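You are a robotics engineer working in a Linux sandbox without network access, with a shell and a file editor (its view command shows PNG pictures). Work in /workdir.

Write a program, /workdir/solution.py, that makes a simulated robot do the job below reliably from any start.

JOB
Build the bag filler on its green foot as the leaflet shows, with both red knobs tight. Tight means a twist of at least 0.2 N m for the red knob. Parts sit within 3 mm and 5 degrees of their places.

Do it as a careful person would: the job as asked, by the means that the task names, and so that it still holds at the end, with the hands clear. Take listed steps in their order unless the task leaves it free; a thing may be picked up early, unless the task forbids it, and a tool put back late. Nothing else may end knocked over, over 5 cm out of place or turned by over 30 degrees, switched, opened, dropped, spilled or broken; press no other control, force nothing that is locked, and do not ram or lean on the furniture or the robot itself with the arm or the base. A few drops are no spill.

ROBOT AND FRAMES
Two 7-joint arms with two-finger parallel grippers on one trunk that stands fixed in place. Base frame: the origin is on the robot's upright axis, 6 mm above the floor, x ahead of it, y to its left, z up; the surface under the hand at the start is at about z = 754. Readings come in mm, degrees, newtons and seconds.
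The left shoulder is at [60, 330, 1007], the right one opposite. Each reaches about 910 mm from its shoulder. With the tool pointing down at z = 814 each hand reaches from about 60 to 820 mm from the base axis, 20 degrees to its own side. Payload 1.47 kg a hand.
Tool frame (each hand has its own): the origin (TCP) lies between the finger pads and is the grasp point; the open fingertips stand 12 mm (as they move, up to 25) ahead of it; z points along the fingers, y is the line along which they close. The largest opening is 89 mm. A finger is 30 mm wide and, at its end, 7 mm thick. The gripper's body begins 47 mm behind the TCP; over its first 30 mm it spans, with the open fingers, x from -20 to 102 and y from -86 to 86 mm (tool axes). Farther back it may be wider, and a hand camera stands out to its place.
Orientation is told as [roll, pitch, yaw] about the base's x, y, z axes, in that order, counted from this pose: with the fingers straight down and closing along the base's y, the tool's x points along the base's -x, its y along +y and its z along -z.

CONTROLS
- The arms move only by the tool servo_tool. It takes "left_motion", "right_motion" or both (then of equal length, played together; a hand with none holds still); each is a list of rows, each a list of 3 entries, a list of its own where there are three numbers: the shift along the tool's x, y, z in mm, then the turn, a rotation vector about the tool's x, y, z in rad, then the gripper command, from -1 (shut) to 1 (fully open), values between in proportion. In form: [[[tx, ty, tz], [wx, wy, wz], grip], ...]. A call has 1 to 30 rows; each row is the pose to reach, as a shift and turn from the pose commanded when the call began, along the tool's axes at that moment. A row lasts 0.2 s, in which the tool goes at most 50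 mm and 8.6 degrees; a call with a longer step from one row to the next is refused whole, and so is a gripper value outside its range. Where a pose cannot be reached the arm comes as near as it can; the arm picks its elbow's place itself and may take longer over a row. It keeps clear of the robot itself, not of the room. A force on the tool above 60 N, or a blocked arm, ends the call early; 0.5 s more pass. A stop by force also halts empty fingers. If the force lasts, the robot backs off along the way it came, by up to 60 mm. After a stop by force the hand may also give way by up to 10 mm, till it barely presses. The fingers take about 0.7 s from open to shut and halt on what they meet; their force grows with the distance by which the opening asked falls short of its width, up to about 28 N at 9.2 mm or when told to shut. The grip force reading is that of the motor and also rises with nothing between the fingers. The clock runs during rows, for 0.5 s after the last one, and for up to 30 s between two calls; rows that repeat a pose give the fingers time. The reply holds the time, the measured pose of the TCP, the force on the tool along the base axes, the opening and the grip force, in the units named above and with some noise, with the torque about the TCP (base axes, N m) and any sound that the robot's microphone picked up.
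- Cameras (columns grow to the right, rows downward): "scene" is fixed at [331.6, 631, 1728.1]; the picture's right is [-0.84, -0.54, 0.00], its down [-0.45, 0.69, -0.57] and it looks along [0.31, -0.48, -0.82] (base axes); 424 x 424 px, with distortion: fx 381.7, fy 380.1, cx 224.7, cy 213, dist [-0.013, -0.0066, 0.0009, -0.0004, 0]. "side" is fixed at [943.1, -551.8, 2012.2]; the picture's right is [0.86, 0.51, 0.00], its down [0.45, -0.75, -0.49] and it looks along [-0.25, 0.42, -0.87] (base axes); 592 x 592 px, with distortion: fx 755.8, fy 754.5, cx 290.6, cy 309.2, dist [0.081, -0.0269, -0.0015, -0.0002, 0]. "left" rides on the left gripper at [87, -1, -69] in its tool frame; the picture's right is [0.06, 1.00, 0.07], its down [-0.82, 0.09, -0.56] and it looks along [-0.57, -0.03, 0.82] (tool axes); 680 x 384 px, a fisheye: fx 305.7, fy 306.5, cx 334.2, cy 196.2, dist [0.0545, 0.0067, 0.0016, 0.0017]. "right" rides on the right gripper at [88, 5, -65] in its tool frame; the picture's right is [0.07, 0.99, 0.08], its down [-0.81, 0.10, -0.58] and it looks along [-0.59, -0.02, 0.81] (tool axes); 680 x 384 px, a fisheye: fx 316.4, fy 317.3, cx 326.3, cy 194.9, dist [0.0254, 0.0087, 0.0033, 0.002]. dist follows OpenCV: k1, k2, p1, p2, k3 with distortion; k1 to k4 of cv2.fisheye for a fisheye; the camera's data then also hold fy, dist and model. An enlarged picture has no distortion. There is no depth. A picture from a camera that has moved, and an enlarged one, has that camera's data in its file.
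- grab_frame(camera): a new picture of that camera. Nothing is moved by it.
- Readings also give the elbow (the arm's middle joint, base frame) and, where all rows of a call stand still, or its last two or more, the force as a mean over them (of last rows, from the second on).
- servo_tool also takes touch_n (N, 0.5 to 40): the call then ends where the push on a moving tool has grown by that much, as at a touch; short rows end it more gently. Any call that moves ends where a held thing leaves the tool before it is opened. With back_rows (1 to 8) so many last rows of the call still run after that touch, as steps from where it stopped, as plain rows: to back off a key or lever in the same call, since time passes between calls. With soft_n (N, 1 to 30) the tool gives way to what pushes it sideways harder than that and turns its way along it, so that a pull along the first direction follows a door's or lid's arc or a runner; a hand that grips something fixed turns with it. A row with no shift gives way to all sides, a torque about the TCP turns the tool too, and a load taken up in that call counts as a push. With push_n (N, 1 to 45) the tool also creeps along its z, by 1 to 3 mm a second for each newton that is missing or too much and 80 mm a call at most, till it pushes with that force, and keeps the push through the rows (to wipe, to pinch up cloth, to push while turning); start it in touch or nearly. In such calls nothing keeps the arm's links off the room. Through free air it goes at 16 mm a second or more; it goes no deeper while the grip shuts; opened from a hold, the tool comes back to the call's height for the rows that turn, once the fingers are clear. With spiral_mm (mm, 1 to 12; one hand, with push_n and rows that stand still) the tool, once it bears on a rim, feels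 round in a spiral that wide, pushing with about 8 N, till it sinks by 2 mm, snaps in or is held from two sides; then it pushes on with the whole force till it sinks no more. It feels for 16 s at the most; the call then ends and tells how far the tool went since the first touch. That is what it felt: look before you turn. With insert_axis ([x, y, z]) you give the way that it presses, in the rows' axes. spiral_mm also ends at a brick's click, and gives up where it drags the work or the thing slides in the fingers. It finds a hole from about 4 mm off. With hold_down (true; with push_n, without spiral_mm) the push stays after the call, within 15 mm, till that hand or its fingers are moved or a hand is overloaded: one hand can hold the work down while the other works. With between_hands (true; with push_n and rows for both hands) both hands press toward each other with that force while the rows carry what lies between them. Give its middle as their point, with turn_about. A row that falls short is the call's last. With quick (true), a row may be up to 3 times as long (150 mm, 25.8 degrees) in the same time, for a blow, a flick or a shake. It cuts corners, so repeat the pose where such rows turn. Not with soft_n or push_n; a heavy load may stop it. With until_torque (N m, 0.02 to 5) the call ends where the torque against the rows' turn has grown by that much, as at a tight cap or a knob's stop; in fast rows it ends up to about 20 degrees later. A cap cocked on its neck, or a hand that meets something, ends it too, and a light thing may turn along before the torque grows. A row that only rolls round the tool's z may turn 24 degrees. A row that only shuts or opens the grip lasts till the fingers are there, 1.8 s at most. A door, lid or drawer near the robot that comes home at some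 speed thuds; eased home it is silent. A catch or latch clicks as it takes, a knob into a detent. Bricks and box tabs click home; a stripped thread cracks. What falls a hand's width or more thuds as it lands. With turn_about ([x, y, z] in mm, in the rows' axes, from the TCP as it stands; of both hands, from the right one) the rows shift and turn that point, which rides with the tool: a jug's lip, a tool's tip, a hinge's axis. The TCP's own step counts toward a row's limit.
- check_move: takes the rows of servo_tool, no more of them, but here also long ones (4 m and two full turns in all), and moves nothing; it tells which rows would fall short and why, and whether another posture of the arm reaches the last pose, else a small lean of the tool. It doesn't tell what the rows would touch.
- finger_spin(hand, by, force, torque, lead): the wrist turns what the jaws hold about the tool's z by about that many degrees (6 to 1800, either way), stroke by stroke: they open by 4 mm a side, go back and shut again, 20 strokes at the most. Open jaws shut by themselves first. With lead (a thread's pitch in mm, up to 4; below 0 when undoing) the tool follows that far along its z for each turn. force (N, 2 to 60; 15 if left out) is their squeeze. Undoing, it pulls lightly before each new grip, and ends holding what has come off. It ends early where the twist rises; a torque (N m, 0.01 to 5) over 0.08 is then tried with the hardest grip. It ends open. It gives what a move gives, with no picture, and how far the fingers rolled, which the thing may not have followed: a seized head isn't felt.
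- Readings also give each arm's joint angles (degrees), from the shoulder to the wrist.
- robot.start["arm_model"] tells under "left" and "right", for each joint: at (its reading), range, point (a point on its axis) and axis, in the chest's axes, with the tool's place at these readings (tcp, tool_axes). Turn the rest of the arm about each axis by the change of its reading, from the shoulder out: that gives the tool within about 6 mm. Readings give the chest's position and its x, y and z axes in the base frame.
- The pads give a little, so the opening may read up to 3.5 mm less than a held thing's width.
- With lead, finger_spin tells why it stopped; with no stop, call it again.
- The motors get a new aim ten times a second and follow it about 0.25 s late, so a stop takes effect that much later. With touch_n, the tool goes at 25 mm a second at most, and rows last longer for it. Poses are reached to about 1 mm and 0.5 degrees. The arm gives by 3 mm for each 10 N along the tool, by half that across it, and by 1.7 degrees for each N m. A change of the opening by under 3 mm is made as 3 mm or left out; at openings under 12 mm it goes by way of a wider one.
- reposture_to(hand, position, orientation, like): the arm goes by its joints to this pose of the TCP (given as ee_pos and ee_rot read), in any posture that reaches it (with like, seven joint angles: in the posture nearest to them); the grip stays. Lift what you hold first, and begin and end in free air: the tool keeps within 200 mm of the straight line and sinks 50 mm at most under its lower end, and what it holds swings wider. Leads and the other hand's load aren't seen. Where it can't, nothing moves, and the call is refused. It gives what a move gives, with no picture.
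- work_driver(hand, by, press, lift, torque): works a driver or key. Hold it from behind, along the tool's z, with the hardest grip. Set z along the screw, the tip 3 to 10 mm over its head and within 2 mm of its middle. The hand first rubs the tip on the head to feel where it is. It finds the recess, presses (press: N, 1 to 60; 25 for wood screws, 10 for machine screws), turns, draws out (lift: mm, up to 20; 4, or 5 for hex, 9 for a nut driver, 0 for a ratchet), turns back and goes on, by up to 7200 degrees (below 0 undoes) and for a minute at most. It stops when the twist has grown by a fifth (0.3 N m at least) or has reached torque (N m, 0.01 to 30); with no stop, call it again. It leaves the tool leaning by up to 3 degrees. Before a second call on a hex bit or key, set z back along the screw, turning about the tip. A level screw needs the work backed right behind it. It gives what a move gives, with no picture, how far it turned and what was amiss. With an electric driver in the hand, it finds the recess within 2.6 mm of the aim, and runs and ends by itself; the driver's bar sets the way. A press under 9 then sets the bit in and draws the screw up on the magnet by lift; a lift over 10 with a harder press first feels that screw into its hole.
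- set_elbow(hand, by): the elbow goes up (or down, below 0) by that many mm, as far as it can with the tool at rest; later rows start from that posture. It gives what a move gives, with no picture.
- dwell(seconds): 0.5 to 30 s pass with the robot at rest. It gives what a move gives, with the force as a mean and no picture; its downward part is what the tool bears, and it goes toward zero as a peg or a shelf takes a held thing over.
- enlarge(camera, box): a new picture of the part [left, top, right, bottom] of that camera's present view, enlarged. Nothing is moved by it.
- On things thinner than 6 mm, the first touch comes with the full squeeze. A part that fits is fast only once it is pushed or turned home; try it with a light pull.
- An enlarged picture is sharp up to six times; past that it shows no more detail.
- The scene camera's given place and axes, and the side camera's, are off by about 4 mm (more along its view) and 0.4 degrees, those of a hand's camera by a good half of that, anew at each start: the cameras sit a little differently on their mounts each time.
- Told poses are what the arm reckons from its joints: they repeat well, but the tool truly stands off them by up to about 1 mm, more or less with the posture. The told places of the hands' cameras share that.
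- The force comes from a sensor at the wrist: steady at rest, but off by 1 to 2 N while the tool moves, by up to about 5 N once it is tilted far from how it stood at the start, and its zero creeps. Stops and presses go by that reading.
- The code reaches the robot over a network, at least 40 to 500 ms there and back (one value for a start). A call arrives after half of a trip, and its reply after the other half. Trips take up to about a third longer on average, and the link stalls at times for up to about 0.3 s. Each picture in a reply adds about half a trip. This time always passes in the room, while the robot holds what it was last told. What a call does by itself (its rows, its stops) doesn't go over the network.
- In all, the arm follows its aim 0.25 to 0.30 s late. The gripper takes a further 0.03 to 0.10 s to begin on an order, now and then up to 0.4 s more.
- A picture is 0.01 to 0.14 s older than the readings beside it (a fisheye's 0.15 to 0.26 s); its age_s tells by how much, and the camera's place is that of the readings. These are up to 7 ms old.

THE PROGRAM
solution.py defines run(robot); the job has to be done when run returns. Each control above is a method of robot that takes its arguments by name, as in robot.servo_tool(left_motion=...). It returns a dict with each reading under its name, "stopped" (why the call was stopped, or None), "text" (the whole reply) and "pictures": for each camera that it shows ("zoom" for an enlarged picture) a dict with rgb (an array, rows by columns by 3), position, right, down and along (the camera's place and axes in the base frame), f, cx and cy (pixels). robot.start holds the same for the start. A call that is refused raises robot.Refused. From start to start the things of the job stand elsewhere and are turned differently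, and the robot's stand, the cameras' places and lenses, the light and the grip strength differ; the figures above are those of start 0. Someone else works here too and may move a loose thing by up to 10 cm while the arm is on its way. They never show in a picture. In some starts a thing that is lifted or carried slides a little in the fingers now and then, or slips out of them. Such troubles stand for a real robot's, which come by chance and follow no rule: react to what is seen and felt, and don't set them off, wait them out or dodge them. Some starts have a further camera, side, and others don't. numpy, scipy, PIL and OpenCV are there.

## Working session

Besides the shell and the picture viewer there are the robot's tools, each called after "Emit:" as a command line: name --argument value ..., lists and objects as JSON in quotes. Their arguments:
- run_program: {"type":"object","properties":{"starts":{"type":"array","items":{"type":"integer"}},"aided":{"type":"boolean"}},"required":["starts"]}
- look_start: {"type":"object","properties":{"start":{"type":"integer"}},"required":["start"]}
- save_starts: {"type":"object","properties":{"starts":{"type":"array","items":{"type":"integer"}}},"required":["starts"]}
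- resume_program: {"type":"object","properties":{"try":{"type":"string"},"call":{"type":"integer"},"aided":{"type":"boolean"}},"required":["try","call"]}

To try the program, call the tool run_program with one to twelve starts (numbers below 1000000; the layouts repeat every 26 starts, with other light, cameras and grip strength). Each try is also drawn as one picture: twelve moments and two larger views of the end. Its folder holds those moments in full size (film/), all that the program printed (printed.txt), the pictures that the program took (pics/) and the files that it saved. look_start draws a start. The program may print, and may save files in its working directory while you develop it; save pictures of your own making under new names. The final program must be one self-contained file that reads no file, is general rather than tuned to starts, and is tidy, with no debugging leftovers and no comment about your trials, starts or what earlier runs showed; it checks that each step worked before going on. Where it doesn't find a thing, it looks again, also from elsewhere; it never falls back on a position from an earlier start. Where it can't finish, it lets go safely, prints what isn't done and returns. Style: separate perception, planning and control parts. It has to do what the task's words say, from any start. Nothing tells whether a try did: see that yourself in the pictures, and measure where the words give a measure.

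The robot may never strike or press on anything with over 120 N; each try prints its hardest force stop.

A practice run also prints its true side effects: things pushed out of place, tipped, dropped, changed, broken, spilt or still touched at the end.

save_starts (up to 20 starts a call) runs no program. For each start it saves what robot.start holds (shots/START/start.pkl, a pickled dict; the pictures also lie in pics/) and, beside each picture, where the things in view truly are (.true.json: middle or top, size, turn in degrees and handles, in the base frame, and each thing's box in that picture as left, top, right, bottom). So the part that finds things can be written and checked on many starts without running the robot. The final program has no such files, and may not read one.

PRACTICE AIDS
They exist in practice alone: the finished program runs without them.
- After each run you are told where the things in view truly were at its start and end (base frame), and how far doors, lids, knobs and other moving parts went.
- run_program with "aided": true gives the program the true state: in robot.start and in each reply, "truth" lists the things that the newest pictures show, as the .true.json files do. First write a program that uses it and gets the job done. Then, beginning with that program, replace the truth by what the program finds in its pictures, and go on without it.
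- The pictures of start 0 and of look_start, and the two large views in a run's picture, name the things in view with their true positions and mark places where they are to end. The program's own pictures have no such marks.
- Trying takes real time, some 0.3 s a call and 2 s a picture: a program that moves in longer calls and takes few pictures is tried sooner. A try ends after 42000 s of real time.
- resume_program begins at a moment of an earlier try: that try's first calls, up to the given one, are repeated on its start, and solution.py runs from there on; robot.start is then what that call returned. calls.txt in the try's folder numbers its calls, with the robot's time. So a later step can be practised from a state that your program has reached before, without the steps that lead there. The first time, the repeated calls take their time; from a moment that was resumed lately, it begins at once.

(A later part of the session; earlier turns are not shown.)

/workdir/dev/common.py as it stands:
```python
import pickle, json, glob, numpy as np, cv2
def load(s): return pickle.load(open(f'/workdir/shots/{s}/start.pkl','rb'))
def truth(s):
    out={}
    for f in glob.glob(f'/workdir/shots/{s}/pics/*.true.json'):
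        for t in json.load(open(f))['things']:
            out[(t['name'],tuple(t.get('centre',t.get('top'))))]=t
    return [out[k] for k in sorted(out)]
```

View /workdir/dev/scene_a.jpg

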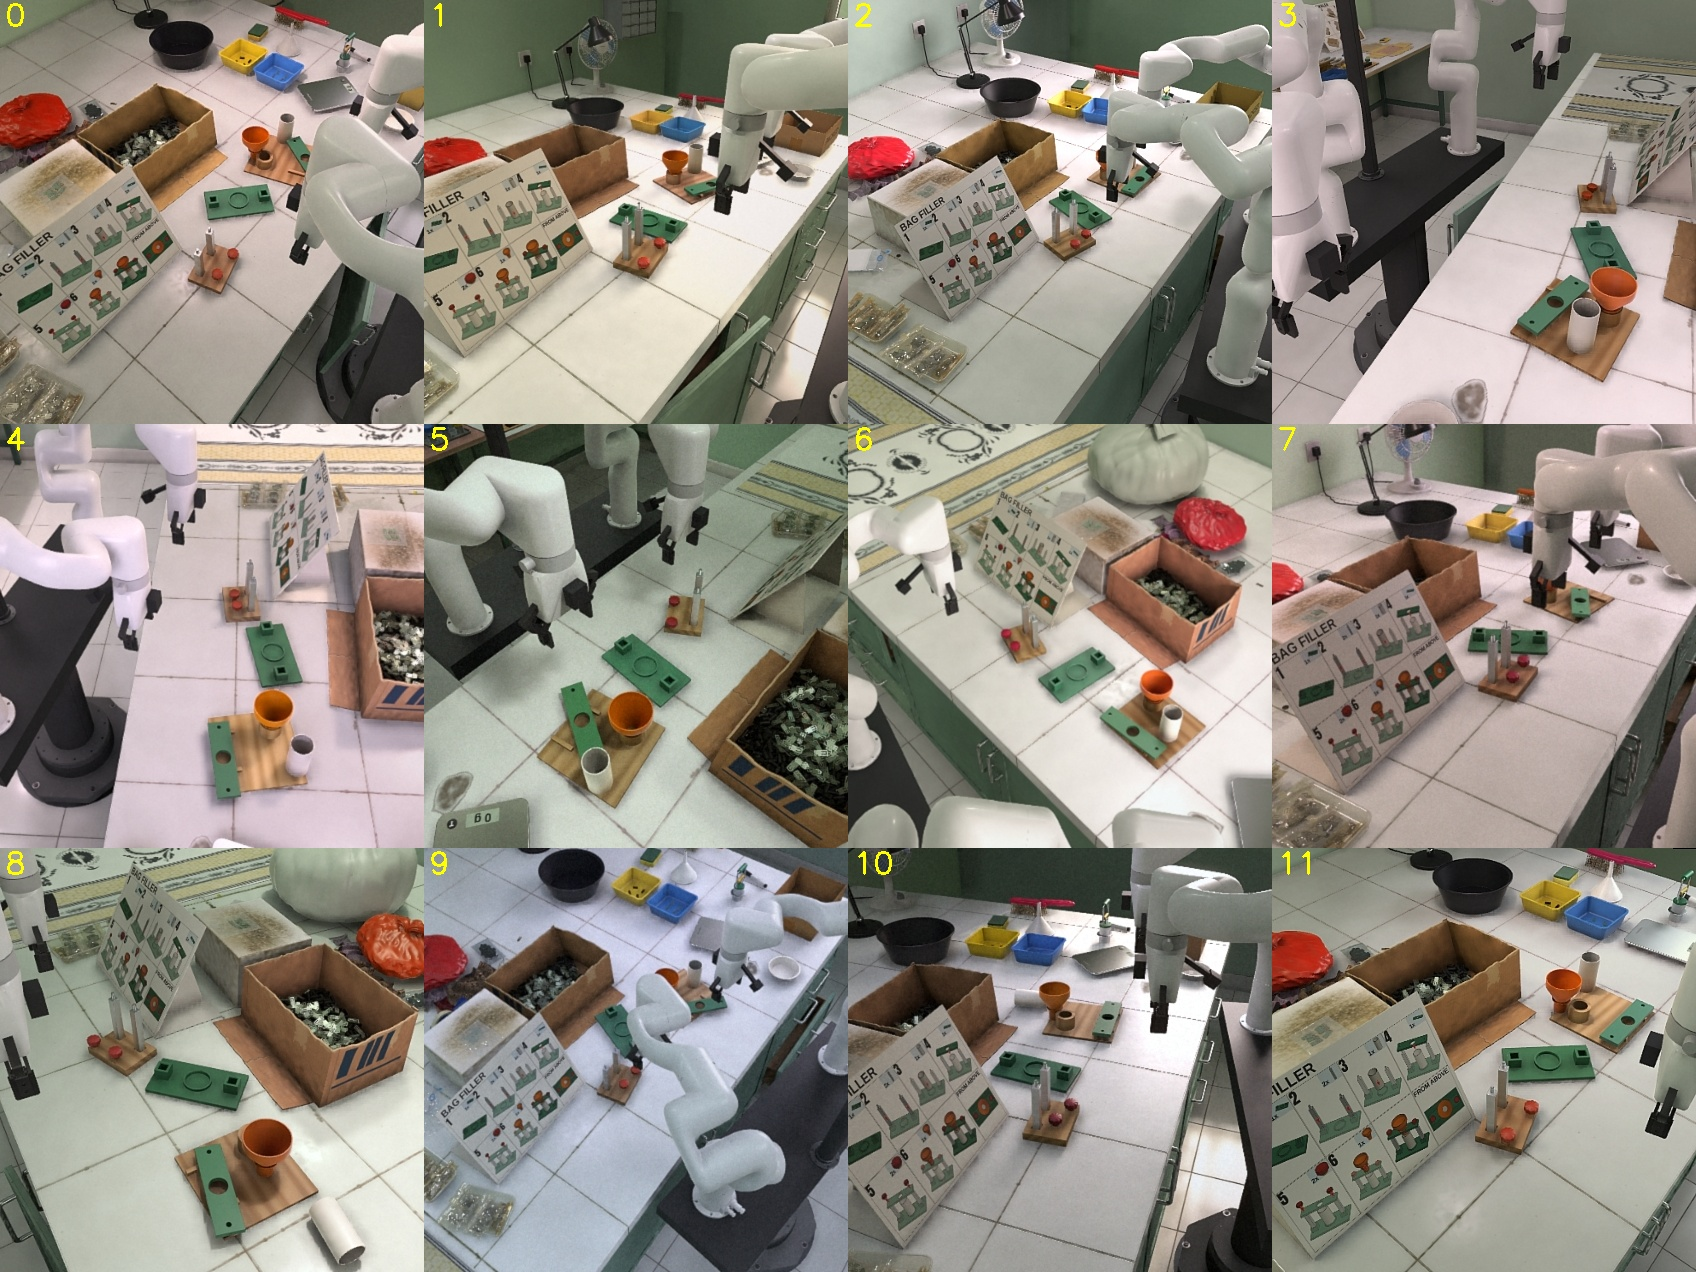

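View /workdir/dev/scene_b.jpg

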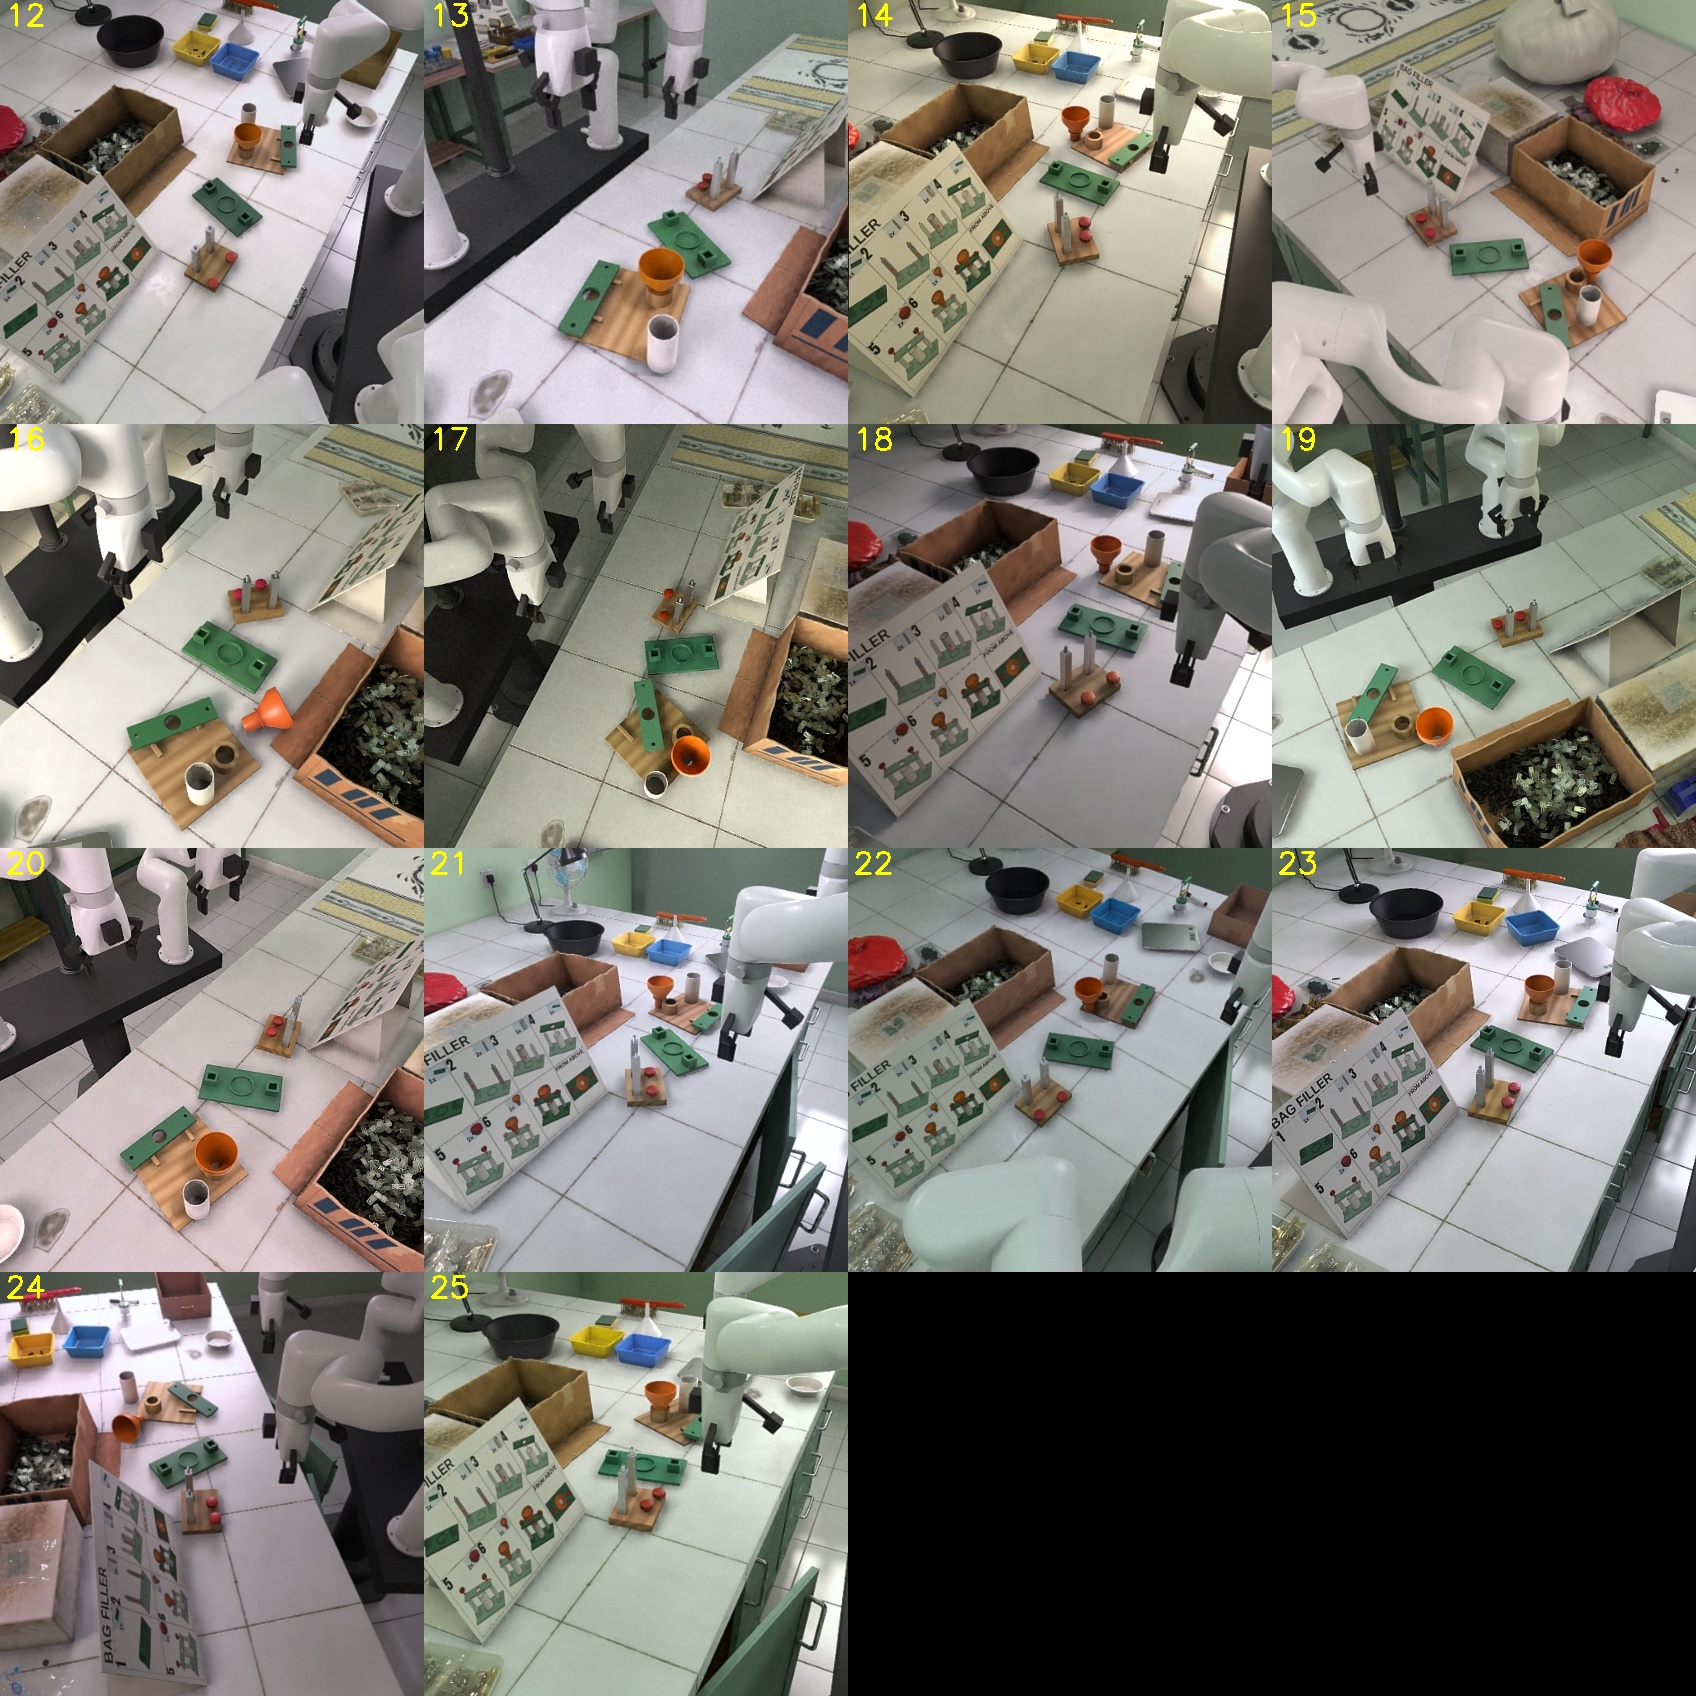

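```bash
cd /workdir; cat > solution.py <<'E'
import numpy as np, json
def run(robot):
    print(json.dumps(robot.start.get('truth'))[:3000])
    r=robot.enlarge(camera='scene', box=[0,140,220,400]); print(r['text']); print({k:(v if k!='rgb' else v.shape) for k,v in r['pictures']['zoom'].items()})
    r=robot.enlarge(camera='scene', box=[20,150,140,280])
    r=robot.enlarge(camera='scene', box=[10,260,150,390])
    r=robot.enlarge(camera='scene', box=[200,180,330,310])
    r=robot.enlarge(camera='scene', box=[265,90,385,210])
    r=robot.enlarge(camera='left', box=[240,100,440,300]); print(r['text']); print({k:(v if k!='rgb' else v.shape) for k,v in r['pictures']['zoom'].items()})
    r=robot.servo_tool(left_motion=[[[0,0,-10],[0,0,0],1]]); print(r['text']); print(r.keys(), r['pictures'].keys())
    r=robot.grab_frame(camera='left'); print(r['text']); print(r.keys(), r['pictures'].keys())
    r=robot.check_move(left_motion=[[[-800,0,-10],[0,0,0],1]]); print(r['text']); print(r.keys())
    r=robot.check_move(left_motion=[[[-80,0,-10],[0,0,0],1]]); print(r['text']); print(r.keys())
    print([a for a in dir(robot) if not a.startswith('_')])
E
```

```text
(no output)
```

Emit:
run_program --starts '[11]' --aided true

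```text
start 11: the program ran to its end; ended at 3 s after 10 calls; force stops 0; side effects: none; picture: runs/003_start11/film.png
truly, at the start (base frame, mm): green filler foot middle [714.0, -115.0, 778.0], turned 31.0 degrees; square leg middle [741.0, 129.0, 837.0], turned 97.0 degrees; square leg middle [750.0, 60.0, 837.0], turned -168.0 degrees; white bag cup middle [734.0, -440.0, 817.0], turned 55.0 degrees; green bridge plate middle [585.0, -332.0, 783.0], turned -103.0 degrees; orange hopper middle [762.0, -316.0, 816.0], turned 47.0 degrees; red knob middle [699.0, 140.0, 790.0], turned -87.0 degrees; red knob middle [685.0, 51.0, 790.0], turned 69.0 degrees; leg block middle [720.0, 92.0, 770.0], turned -83.0 degrees
truly, at the end (base frame, mm): green filler foot middle [714.0, -115.0, 778.0], turned 31.0 degrees; square leg middle [741.0, 129.0, 837.0], turned 97.0 degrees; square leg middle [750.0, 60.0, 837.0], turned -168.0 degrees; white bag cup middle [734.0, -440.0, 817.0], turned 55.0 degrees; green bridge plate middle [585.0, -332.0, 783.0], turned -103.0 degrees; orange hopper middle [762.0, -316.0, 816.0], turned 47.0 degrees; red knob middle [699.0, 140.0, 790.0], turned -87.0 degrees; red knob middle [685.0, 51.0, 790.0], turned 69.0 degrees; leg block middle [720.0, 92.0, 770.0], turned -83.0 degrees
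790.0], "size": [31.0, 30.0, 21.0], "yaw": 69.0, "tilt": 0, "foot_top_z": [780.0, 801.0]}, {"name": "leg block", "centre": [720.0, 92.0, 770.0], "size": [130.0, 100.0, 20.0], "yaw": -83.0, "tilt": 0, "foot_top_z": [760.0, 780.0]}]
1.63 times; it has an f, cx and cy of its own
{'position': array([ 456.5,  712.9, 1608.4]), 'right': array([-0.8878, -0.4602,  0.    ]), 'down': array([-0.3297,  0.6362, -0.6975]), 'along': array([ 0.321 , -0.6193, -0.7166]), 'f': 826.9, 'cx': 368.3, 'cy': 138.2, 'age_s': 0.104, 'rgb': (424, 424, 3)}
3.19 times; it has an f, cx and cy of its own
{'position': array([ 350.1,  141.6, 1091.8]), 'right': array([0.0678, 0.9963, 0.0542]), 'down': array([ 0.894 , -0.0848,  0.44  ]), 'along': array([ 0.4429,  0.0187, -0.8963]), 'f': 1031.9, 'cx': 286.4, 'cy': 350.2, 'age_s': 0.197, 'rgb': (680, 680, 3)}
t: 2.3
left_ee_pos: [439.4, 142.6, 1037.7]
left_ee_rot: [-0.1, 0.0, -0.1]
left_contact_force: [-0.1, 0.0, -0.2]
left_wrist_torque: [0.0, -0.01, -0.01]
left_gripper_width: 88.9
left_gripper_force: 0.0
left_joint angles: [38.7, -11.1, -11.3, 117.0, -2.2, 73.9, -151.9]
left_elbow: [62.0, 342.0, 1304.1]
right_ee_pos: [359.7, -154.5, 1102.1]
right_ee_rot: [0.2, 0.1, -0.1]
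right_contact_force: [0.0, -0.1, 0.0]
right_wrist_torque: [0.01, 0.0, 0.0]
right_gripper_width: 88.9
right_gripper_force: 0.0
right_joint angles: [62.8, -28.0, -24.1, 118.5, -10.9, 87.4, -138.2]
right_elbow: [35.2, -424.9, 1288.0]
left joints allow a turn about the tool's z of: [20.0, -330.0]
chest position: [-0.0, 0.1, 1006.9]
chest axes: [[1.0, 0.0, 0.0], [0.0, 1.0, 0.0], [0.0, 0.0, 1.0]]
dict_keys(['stopped', 'text', 't', 'left_ee_pos', 'left_ee_rot', 'left_contact_force', 'left_wrist_torque', 'left_gripper_width', 'left_gripper_force', 'left_joint angles', 'left_elbow', 'right_ee_pos', 'right_ee_rot', 'right_contact_force', 'right_wrist_torque', 'right_gripper_width', 'right_gripper_force', 'right_joint angles', 'right_elbow', "left joints allow a turn about the tool's z of", 'chest position', 'chest axes', 'truth', 'pictures']) dict_keys([])
taken
dict_keys(['stopped', 'text', 'taken', 'truth', 'pictures']) dict_keys(['left'])
left hand would fall short: row 1 (row 1: the arm is stretched; short by 545.0 mm and 0.0 degrees; no clear posture reaches the last pose from here)
dict_keys(['stopped', 'text', 'left hand would fall short', 'truth', 'pictures'])
every row is in reach
dict_keys(['stopped', 'text', 'every row is in reach', 'truth', 'pictures'])
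['Refused', 'start']
```

```bash
cd /workdir; ls runs/003_start11 runs/003_start11/*/; cat runs/003_start11/calls.txt; python3 -c "
import cv2,glob,numpy as np
fs=sorted(glob.glob('runs/003_start11/pics/*zoom*.png'))
ims=[cv2.resize(cv2.imread(f),(560,560),interpolation=cv2.INTER_CUBIC) for f in fs]
cv2.imwrite('dev/z.jpg',np.vstack([np.hstack(ims[:3]),np.hstack(ims[3:6])]))
"
```

```text
runs/003_start11:
calls.txt
film
film.png
pics
printed.txt
solution.py

runs/003_start11/film/:
00_0s.png
01_0s.png
02_0s.png
03_0s.png
04_0s.png
05_0s.png
06_3s.png
07_3s.png
08_3s.png
09_3s.png
10_3s.png
11_3s.png

runs/003_start11/pics/:
000_left.json
000_left.png
000_right.json
000_right.png
000_scene.json
000_scene.png
000_side.json
000_side.png
001_zoom.json
001_zoom.png
002_zoom.json
002_zoom.png
003_zoom.json
003_zoom.png
004_zoom.json
004_zoom.png
005_zoom.json
005_zoom.png
006_zoom.json
006_zoom.png
008_left.json
008_left.png
1 0.1 s enlarge
2 0.4 s enlarge
3 0.6 s enlarge
4 0.8 s enlarge
5 1.1 s enlarge
6 1.3 s enlarge
7 2.3 s servo_tool
8 2.5 s grab_frame
9 2.7 s check_move
10 2.9 s check_move
```

View /workdir/dev/z.jpg

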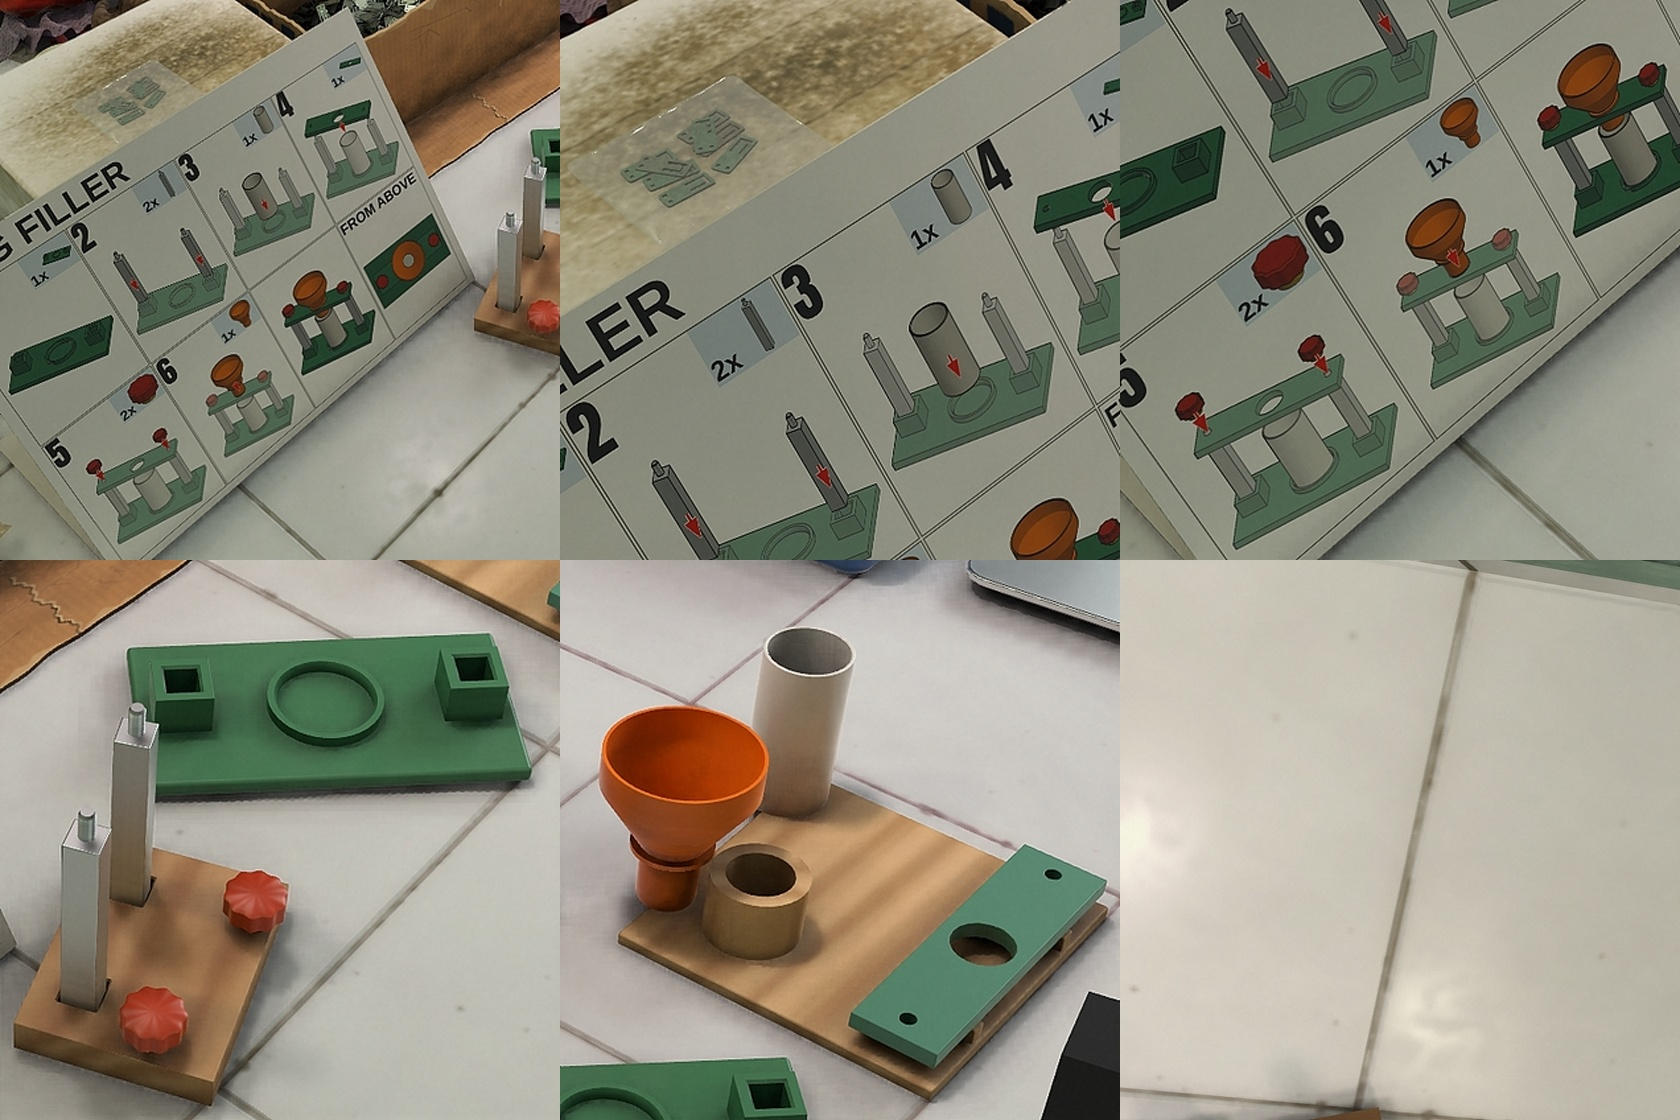

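```bash
cd /workdir; cat > dev/lib0.py <<'E'
import numpy as np, json, pickle, cv2
from scipy.spatial.transform import Rotation as Rot
R0=np.diag([-1.,1,-1])
def pose(p=(0,0,0),R=np.eye(3)):
    T=np.eye(4);T[:3,:3]=R;T[:3,3]=p;return T
def rz(d): return Rot.from_euler('z',d,degrees=True).as_matrix()
def ry(d): return Rot.from_euler('y',d,degrees=True).as_matrix()
def rx(d): return Rot.from_euler('x',d,degrees=True).as_matrix()
def down(p,yaw=0,pitch=0): return pose(p,rz(yaw)@ry(pitch)@R0)
inv=np.linalg.inv
def project(p,X):
    X=np.atleast_2d(X)-p['position'];c=np.stack([X@p['right'],X@p['down'],X@p['along']],-1)
    x,y=c[:,0]/c[:,2],c[:,1]/c[:,2]
    if p.get('model')=='fisheye':
        r=np.hypot(c[:,0],c[:,1]);t=np.arctan2(r,c[:,2]);k=p['dist'];s=t*(1+k[0]*t**2+k[1]*t**4+k[2]*t**6+k[3]*t**8)/np.maximum(r,1e-9);x,y=c[:,0]*s,c[:,1]*s
    elif p.get('model')=='radial':
        k=p['dist'];r2=x*x+y*y;s=1+k[0]*r2+k[1]*r2*r2
        x,y=x*s+2*k[2]*x*y+k[3]*(r2+2*x*x),y*s+k[2]*(r2+2*y*y)+2*k[3]*x*y
    return np.stack([p['f']*x+p['cx'],p.get('fy',p['f'])*y+p['cy']],-1)
class Bot:
    def __init__(s,robot):
        s.r=robot;s.last=robot.start
        if 'left_ee_pos' not in s.last: s.last=robot.dwell(seconds=0.5)
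        s.g={h:(1 if s.last[h+'_gripper_force']<5 else -1) for h in('left','right')};s.pics=[];s.cam={}
    def T(s,h): return pose(s.last[h+'_ee_pos'],Rot.from_euler('xyz',s.last[h+'_ee_rot'],degrees=True).as_matrix()@R0)
    def show(s,h,tag=''):
        r=s.last;std=('text','truth','pictures','chest position','chest axes','t','stopped')
        ex={k:v for k,v in r.items() if k not in std and not k.startswith(('left_','right_')) and 'allow a turn' not in k}
        print(tag,r['t'],r[h+'_ee_pos'],r[h+'_ee_rot'],'F',r[h+'_contact_force'],r[h+'_wrist_torque'],'w',r[h+'_gripper_width'],r[h+'_gripper_force'],r['stopped'] or '',ex or '')
    def move(s,h,*Ts,step=40,rot=8,tag=None,**kw):
        for T in Ts:
          while True:
            D=inv(s.T(h))@T;w=Rot.from_matrix(D[:3,:3]).as_rotvec()
            n=max(1,int(np.ceil(max(np.linalg.norm(D[:3,3])/step,np.degrees(np.linalg.norm(w))/rot))))
            rows=[[list(D[:3,3]*i/n),list(w*i/n),s.g[h]] for i in range(1,min(n,30)+1)]
            s.last=s.r.servo_tool(**{h+'_motion':rows},**kw)
            if n<=30 or s.last['stopped']:break
          if tag is not None or s.last['stopped']: s.show(h,tag)
        return s.last
    def still(s,h,n=2,tag=None,**kw):
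        s.last=s.r.servo_tool(**{h+'_motion':[[[0,0,0],[0,0,0],s.g[h]]]*n},**kw)
        if tag is not None: s.show(h,tag)
    def grip(s,h,w,tag=None):
        s.g[h]=float(np.clip(2*w/89-1,-1,1));s.still(h,3,tag)
    def frame(s,c):
        r=s.r.grab_frame(camera=c);p=dict(r['pictures'][c]);p['cam']=c;p['truth']=r.get('truth')
        if c in('left','right'):p['tool']=s.T(c)
        s.pics.append(p);return p
    def zoom(s,c,X,rad):
        if c not in s.cam: s.cam[c]=s.frame(c)
        p=s.cam[c];X=np.array(X,float)
        if 'tool' in p: X=(p['tool']@inv(s.T(c))@np.r_[X,1])[:3]
        u,v=project(p,X)[0];k=rad*p['f']/np.linalg.norm(X-p['position']);H,W=p['rgb'].shape[:2]
        box=[int(max(0,u-k)),int(max(0,v-k)),int(min(W,u+k)),int(min(H,v+k))]
        try: r=s.r.enlarge(camera=c,box=box)
        except s.r.Refused as e: print('refused',box,e);return
        q=dict(r['pictures']['zoom']);q['cam']=c;q['box']=box;q['truth']=r.get('truth')
        if c in('left','right'):q['tool']=s.T(c)
        q['tools']={h:s.T(h) for h in('left','right')}
        s.pics.append(q);return q
    def truth(s,name,cams=('scene','side')):
        out={}
        for c in cams:
            for t in s.r.grab_frame(camera=c)['truth']:
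                if name in t['name']: out[tuple(t['centre'])]=t
        return list(out.values())
    def save(s): pickle.dump(s.pics,open('pics.pkl','wb'))
def find(r,name): return [t for t in r['truth'] if name in t['name']]
E
cat > dev/e1.py <<'E'
def run(robot):
    b=Bot(robot);S=robot.start
    foot=np.array(find(S,'foot')[0]['centre']);blk=np.array(find(S,'block')[0]['centre'])
    legs=[np.array(t['centre']) for t in find(S,'square leg')];kn=[np.array(t['centre']) for t in find(S,'knob')]
    hop=np.array(find(S,'orange')[0]['centre']);cup=np.array(find(S,'cup')[0]['centre']);pl=np.array(find(S,'plate')[0]['centre'])
    b.move('right',down([350,-350,1050],-30))
    for yaw in (0,60,120,180,240):
        b.move('left',down(foot+[0,0,220 if yaw==0 else 110],yaw),down(foot+[0,0,110],yaw),tag='L');b.zoom('left',foot,125)
    b.move('left',down(foot+[0,0,220],180),down(blk+[0,0,190],180))
    for yaw in (180,120,60,10):
        b.move('left',down(blk+[0,0,190],yaw),tag='L');b.zoom('left',legs[0]+[0,0,60],30);b.zoom('left',blk,90)
    # low views
    b.move('left',down([400,230,1000],90),down([400,230,950],170),down([440,230,830],170,60),tag='low')
    b.frame('left');b.zoom('left',kn[0],35);b.zoom('left',legs[0],90)
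    b.move('left',down([400,230,1000],170,0),down([350,300,1050],90,0))
    for P,h,rad in((pl,170,120),(hop,140,75),(cup,140,70)):
        for yaw in (-30,-120,-210):
            b.move('right',down(P+[0,0,h],yaw),tag='R');b.zoom('right',P,rad)
        b.move('right',down(P+[0,0,h],-120))
    b.move('right',down([350,-400,1050],-90))
    for c in ('scene','side'):
        for P,rad in ((hop,80),(cup,80),(pl,110),(foot,125),(legs[0],90),(kn[0],60)): b.zoom(c,P,rad)
    # gripper views
    for yaw in (-45,-135):
        b.move('right',down([400,-200,900],yaw))
        for w in (89,30):
            b.grip('right',w);b.zoom('scene',[400,-200,990],170);b.zoom('side',[400,-200,990],170);b.frame('right')
    b.grip('right',0,'shut');b.frame('right');b.zoom('right',b.T('right')[:3,3],40)
    b.save()
E
cat dev/lib0.py dev/e1.py > solution.py
```

```text
(no output)
```

Emit:
run_program --starts '[13]' --aided true

```text
start 13: the program ran to its end; ended at 121 s after 97 calls; force stops 0; side effects: none; picture: runs/004_start13/film.png
truly, at the start (base frame, mm): green filler foot middle [557.0, 5.0, 771.0], turned -29.0 degrees; square leg middle [556.0, 259.0, 830.0], turned 77.0 degrees; square leg middle [541.0, 191.0, 830.0], turned 77.0 degrees; white bag cup middle [664.0, -298.0, 810.0], turned 90.0 degrees; green bridge plate middle [473.0, -261.0, 776.0], turned 103.0 degrees; orange hopper middle [587.0, -177.0, 812.0], turned -89.0 degrees; red knob middle [491.0, 253.0, 783.0], turned 12.0 degrees; red knob middle [499.0, 208.0, 783.0], turned -94.0 degrees; leg block middle [524.0, 230.0, 763.0], turned -103.0 degrees; hopper board middle [555.0, -234.0, 776.0], turned -77.0 degrees; bag filler leaflet middle [720.0, 455.0, 886.0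], turned -90.0 degrees
truly, at the end (base frame, mm): green filler foot middle [557.0, 5.0, 771.0], turned -29.0 degrees; square leg middle [556.0, 259.0, 830.0], turned 77.0 degrees; square leg middle [541.0, 191.0, 830.0], turned 77.0 degrees; white bag cup middle [664.0, -298.0, 810.0], turned 90.0 degrees; green bridge plate middle [473.0, -261.0, 776.0], turned 103.0 degrees; orange hopper middle [587.0, -177.0, 812.0], turned -89.0 degrees; red knob middle [491.0, 253.0, 783.0], turned 12.0 degrees; red knob middle [499.0, 208.0, 783.0], turned -94.0 degrees; hopper board middle [555.0, -234.0, 776.0], turned -77.0 degrees; leg block middle [524.0, 230.0, 763.0], turned -103.0 degrees; bag filler leaflet middle [720.0, 455.0, 886.0], turned -90.0 degrees
truly, parts that move: kitchen scale tare button slides from 0 (shut) to 2 (open) mm: -0 at the start, -0 to -0 on the way, -0 at the end; carton flap turns from 0 (shut) to 80 (open) degrees: -0.1 at the start, -0.1 to -0.1 on the way, -0.1 at the end
w 88.8 0.0  
L 10.1 [556.9, 4.6, 880.7] [0.0, 0.1, 60.1] F [0.0, -0.2, 0.1] [0.02, 0.0, 0.0] w 88.8 0.0  
L 11.0 [556.9, 4.6, 880.8] [-0.1, 0.1, 60.0] F [0.2, 0.1, -0.1] [-0.01, 0.02, 0.0] w 88.8 0.0  
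L 13.8 [557.1, 5.4, 881.2] [0.0, -0.2, 119.9] F [-0.1, 0.2, -0.1] [-0.03, 0.0, -0.01] w 88.8 0.1  
L 14.7 [557.1, 5.2, 881.2] [0.1, -0.2, 119.7] F [0.0, 0.1, -0.5] [-0.02, 0.0, 0.01] w 88.8 0.0  
L 17.5 [557.6, 4.4, 880.9] [0.1, 0.3, -179.6] F [0.0, 0.1, 0.1] [-0.03, 0.01, 0.0] w 88.8 0.0  
L 18.5 [556.7, 5.4, 880.8] [-0.2, 0.1, 179.9] F [0.2, -0.2, -0.4] [0.02, 0.02, 0.03] w 88.8 0.1  
L 21.3 [557.0, 4.6, 880.8] [-0.1, -0.2, -120.0] F [0.3, 0.0, 0.2] [0.01, 0.03, 0.0] w 88.8 0.0  
L 22.3 [557.2, 4.9, 881.0] [-0.1, -0.2, -120.2] F [0.2, -0.1, 0.0] [0.02, 0.02, 0.0] w 88.8 0.0  
L 27.9 [524.4, 229.4, 953.4] [-0.1, 0.0, -179.9] F [0.2, 0.2, -0.1] [-0.02, 0.04, 0.02] w 88.8 0.1  
L 31.0 [523.6, 230.1, 952.9] [0.0, -0.1, 119.8] F [0.5, 0.2, -0.3] [-0.03, 0.08, 0.01] w 88.8 0.0  
L 34.2 [523.8, 230.3, 953.2] [0.0, 0.0, 60.0] F [0.0, -0.1, 0.0] [0.0, 0.01, 0.01] w 88.8 0.1  
L 37.1 [524.4, 230.6, 953.1] [0.0, 0.0, 10.0] F [0.1, 0.2, 0.0] [-0.03, 0.02, 0.01] w 88.8 0.1  
low 40.6 [399.7, 228.2, 1000.3] [-0.2, 0.1, 90.4] F [-0.1, 0.4, -0.2] [-0.04, 0.0, 0.01] w 88.8 0.1  
low 43.4 [400.4, 230.8, 950.0] [0.2, -0.5, 169.7] F [-0.1, 0.0, 0.1] [0.0, -0.01, 0.01] w 88.8 0.1  
low 46.7 [440.0, 230.5, 830.1] [-0.2, 60.0, 169.9] F [-0.2, 0.5, 0.2] [-0.03, 0.02, -0.05] w 88.8 0.1  
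R 55.5 [473.4, -261.8, 946.2] [-0.2, 0.2, -30.0] F [0.4, 0.0, 0.0] [0.0, 0.03, 0.01] w 88.8 0.2  
R 59.4 [472.9, -259.9, 946.3] [0.3, 0.3, -120.1] F [0.0, 0.2, 0.1] [-0.03, 0.0, -0.01] w 88.8 0.0  
R 62.9 [472.9, -261.1, 945.5] [0.3, -0.3, 149.9] F [0.2, 0.0, -0.1] [0.0, 0.03, -0.01] w 88.8 0.1  
R 69.6 [587.0, -177.3, 951.3] [-0.2, 0.1, -30.3] F [0.3, 0.3, -0.1] [-0.01, 0.05, -0.01] w 88.8 0.0  
R 73.2 [587.2, -177.0, 951.4] [0.2, -0.1, -120.2] F [0.1, 0.1, -0.1] [-0.01, 0.02, -0.01] w 88.8 0.1  
R 76.7 [586.8, -177.5, 953.0] [-0.1, 0.2, 150.0] F [0.2, -0.5, -0.2] [0.06, 0.02, -0.01] w 88.8 0.1  
R 83.4 [663.7, -297.8, 949.6] [-0.2, 0.2, -29.8] F [0.2, 0.2, -0.1] [-0.01, 0.02, -0.01] w 88.8 0.1  
R 86.9 [664.4, -298.4, 949.8] [-0.1, 0.2, -120.2] F [0.3, 0.1, -0.4] [0.0, 0.04, 0.0] w 88.8 0.0  
R 90.5 [664.2, -298.2, 950.1] [-0.2, 0.0, 150.0] F [0.2, 0.1, -0.4] [-0.01, 0.03, -0.01] w 88.8 0.1  
shut 119.8 [400.9, -200.2, 899.8] [-0.2, 0.1, -134.8] F [0.0, 0.1, -0.4] [-0.01, 0.0, 0.0] w 0.0 22.6
```

```bash
cd /workdir; ls runs/004_start13; cat >> dev/common.py <<'E'
def sheet(ims,path,cols=4,size=420,labels=None):
    out=[]
    for i,im in enumerate(ims):
        k=size/max(im.shape[:2]);im=cv2.resize(im,None,fx=k,fy=k,interpolation=cv2.INTER_AREA if k<1 else cv2.INTER_CUBIC)
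        c=np.zeros((size,size,3),np.uint8);c[:im.shape[0],:im.shape[1]]=im[:size,:size]
        cv2.putText(c,str(labels[i] if labels else i),(4,18),0,.6,(255,255,0),2);out.append(c)
    while len(out)%cols: out.append(out[0]*0)
    cv2.imwrite(path,np.vstack([np.hstack(out[i:i+cols]) for i in range(0,len(out),cols)])[:,:,::-1])
E
cd dev; python3 -c "
from common import *
P=pickle.load(open('../runs/004_start13/pics.pkl','rb'))
print([(i,p['cam'],p.get('box'),p['f']) for i,p in enumerate(P)])
idx=[1,3,6,7,14,15,16,18,21,24]+list(range(len(P)-14,len(P)))[:2]+list(range(len(P)-8,len(P)))
sheet([P[i]['rgb'] for i in idx],'z.jpg',5,390,idx)
"
```

```text
calls.txt
film
film.png
pics
pics.pkl
printed.txt
solution.py
[(0, 'left', None, 309.1), (1, 'left', [124, 0, 508, 338], 422.2), (2, 'left', [124, 0, 508, 338], 422.2), (3, 'left', [124, 0, 508, 337], 422.2), (4, 'left', [125, 0, 509, 338], 422.5), (5, 'left', [123, 0, 508, 337], 420.7), (6, 'left', [190, 70, 314, 195], 1484.9), (7, 'left', [214, 3, 416, 205], 890.1), (8, 'left', [185, 148, 293, 256], 1741.4), (9, 'left', [214, 2, 417, 204], 885.9), (10, 'left', [246, 194, 345, 293], 2013.3), (11, 'left', [214, 2, 416, 205], 884.4), (12, 'left', [305, 186, 405, 286], 2024.0), (13, 'left', [214, 2, 416, 204], 888.0), (14, 'left', None, 309.1), (15, 'left', [200, 152, 323, 275], 1570.7), (16, 'left', [66, 0, 383, 230], 459.6), (17, 'right', None, 328.1), (18, 'right', [140, 0, 450, 302], 583.0), (19, 'right', [139, 0, 448, 304], 584.5), (20, 'right', [137, 0, 448, 302], 579.6), (21, 'right', [187, 54, 405, 272], 923.6), (22, 'right', [185, 53, 403, 272], 921.3), (23, 'right', [187, 54, 403, 271], 932.0), (24, 'right', [194, 62, 398, 265], 998.7), (25, 'right', [193, 61, 396, 264], 1002.0), (26, 'right', [194, 61, 397, 264], 1002.6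), (27, 'scene', None, 390.7), (28, 'scene', [193, 244, 271, 321], 2123.5), (29, 'scene', [191, 303, 278, 390], 1907.2), (30, 'scene', [111, 246, 215, 349], 1596.7), (31, 'scene', [208, 190, 310, 292], 1625.7), (32, 'scene', [271, 141, 335, 204], 2594.1), (33, 'scene', [258, 160, 299, 200], 4046.6), (34, 'side', None, 600.0), (35, 'side', [360, 206, 433, 279], 4872.1), (36, 'side', [360, 182, 426, 248], 5396.9), (37, 'side', [413, 210, 508, 306], 3717.8), (38, 'side', [300, 237, 425, 362], 2839.2), (39, 'side', [229, 281, 338, 390], 3258.9), (40, 'side', [281, 335, 354, 408], 4872.1), (41, 'scene', [56, 99, 232, 274], 945.7), (42, 'side', [419, 96, 587, 264], 2140.4), (43, 'right', None, 328.1), (44, 'scene', [56, 99, 232, 274], 945.7), (45, 'side', [419, 96, 587, 264], 2140.4), (46, 'right', None, 328.1), (47, 'scene', [56, 99, 232, 274], 945.7), (48, 'side', [419, 96, 587, 264], 2140.4), (49, 'right', None, 328.1), (50, 'scene', [56, 99, 232, 274], 945.7), (51, 'side', [419, 96, 587, 264], 2140.4), (52, 'right', None, 328.1), (53, 'right', None, 328.1), (54, 'right', [196, 209, 433, 384], 797.3)]
```

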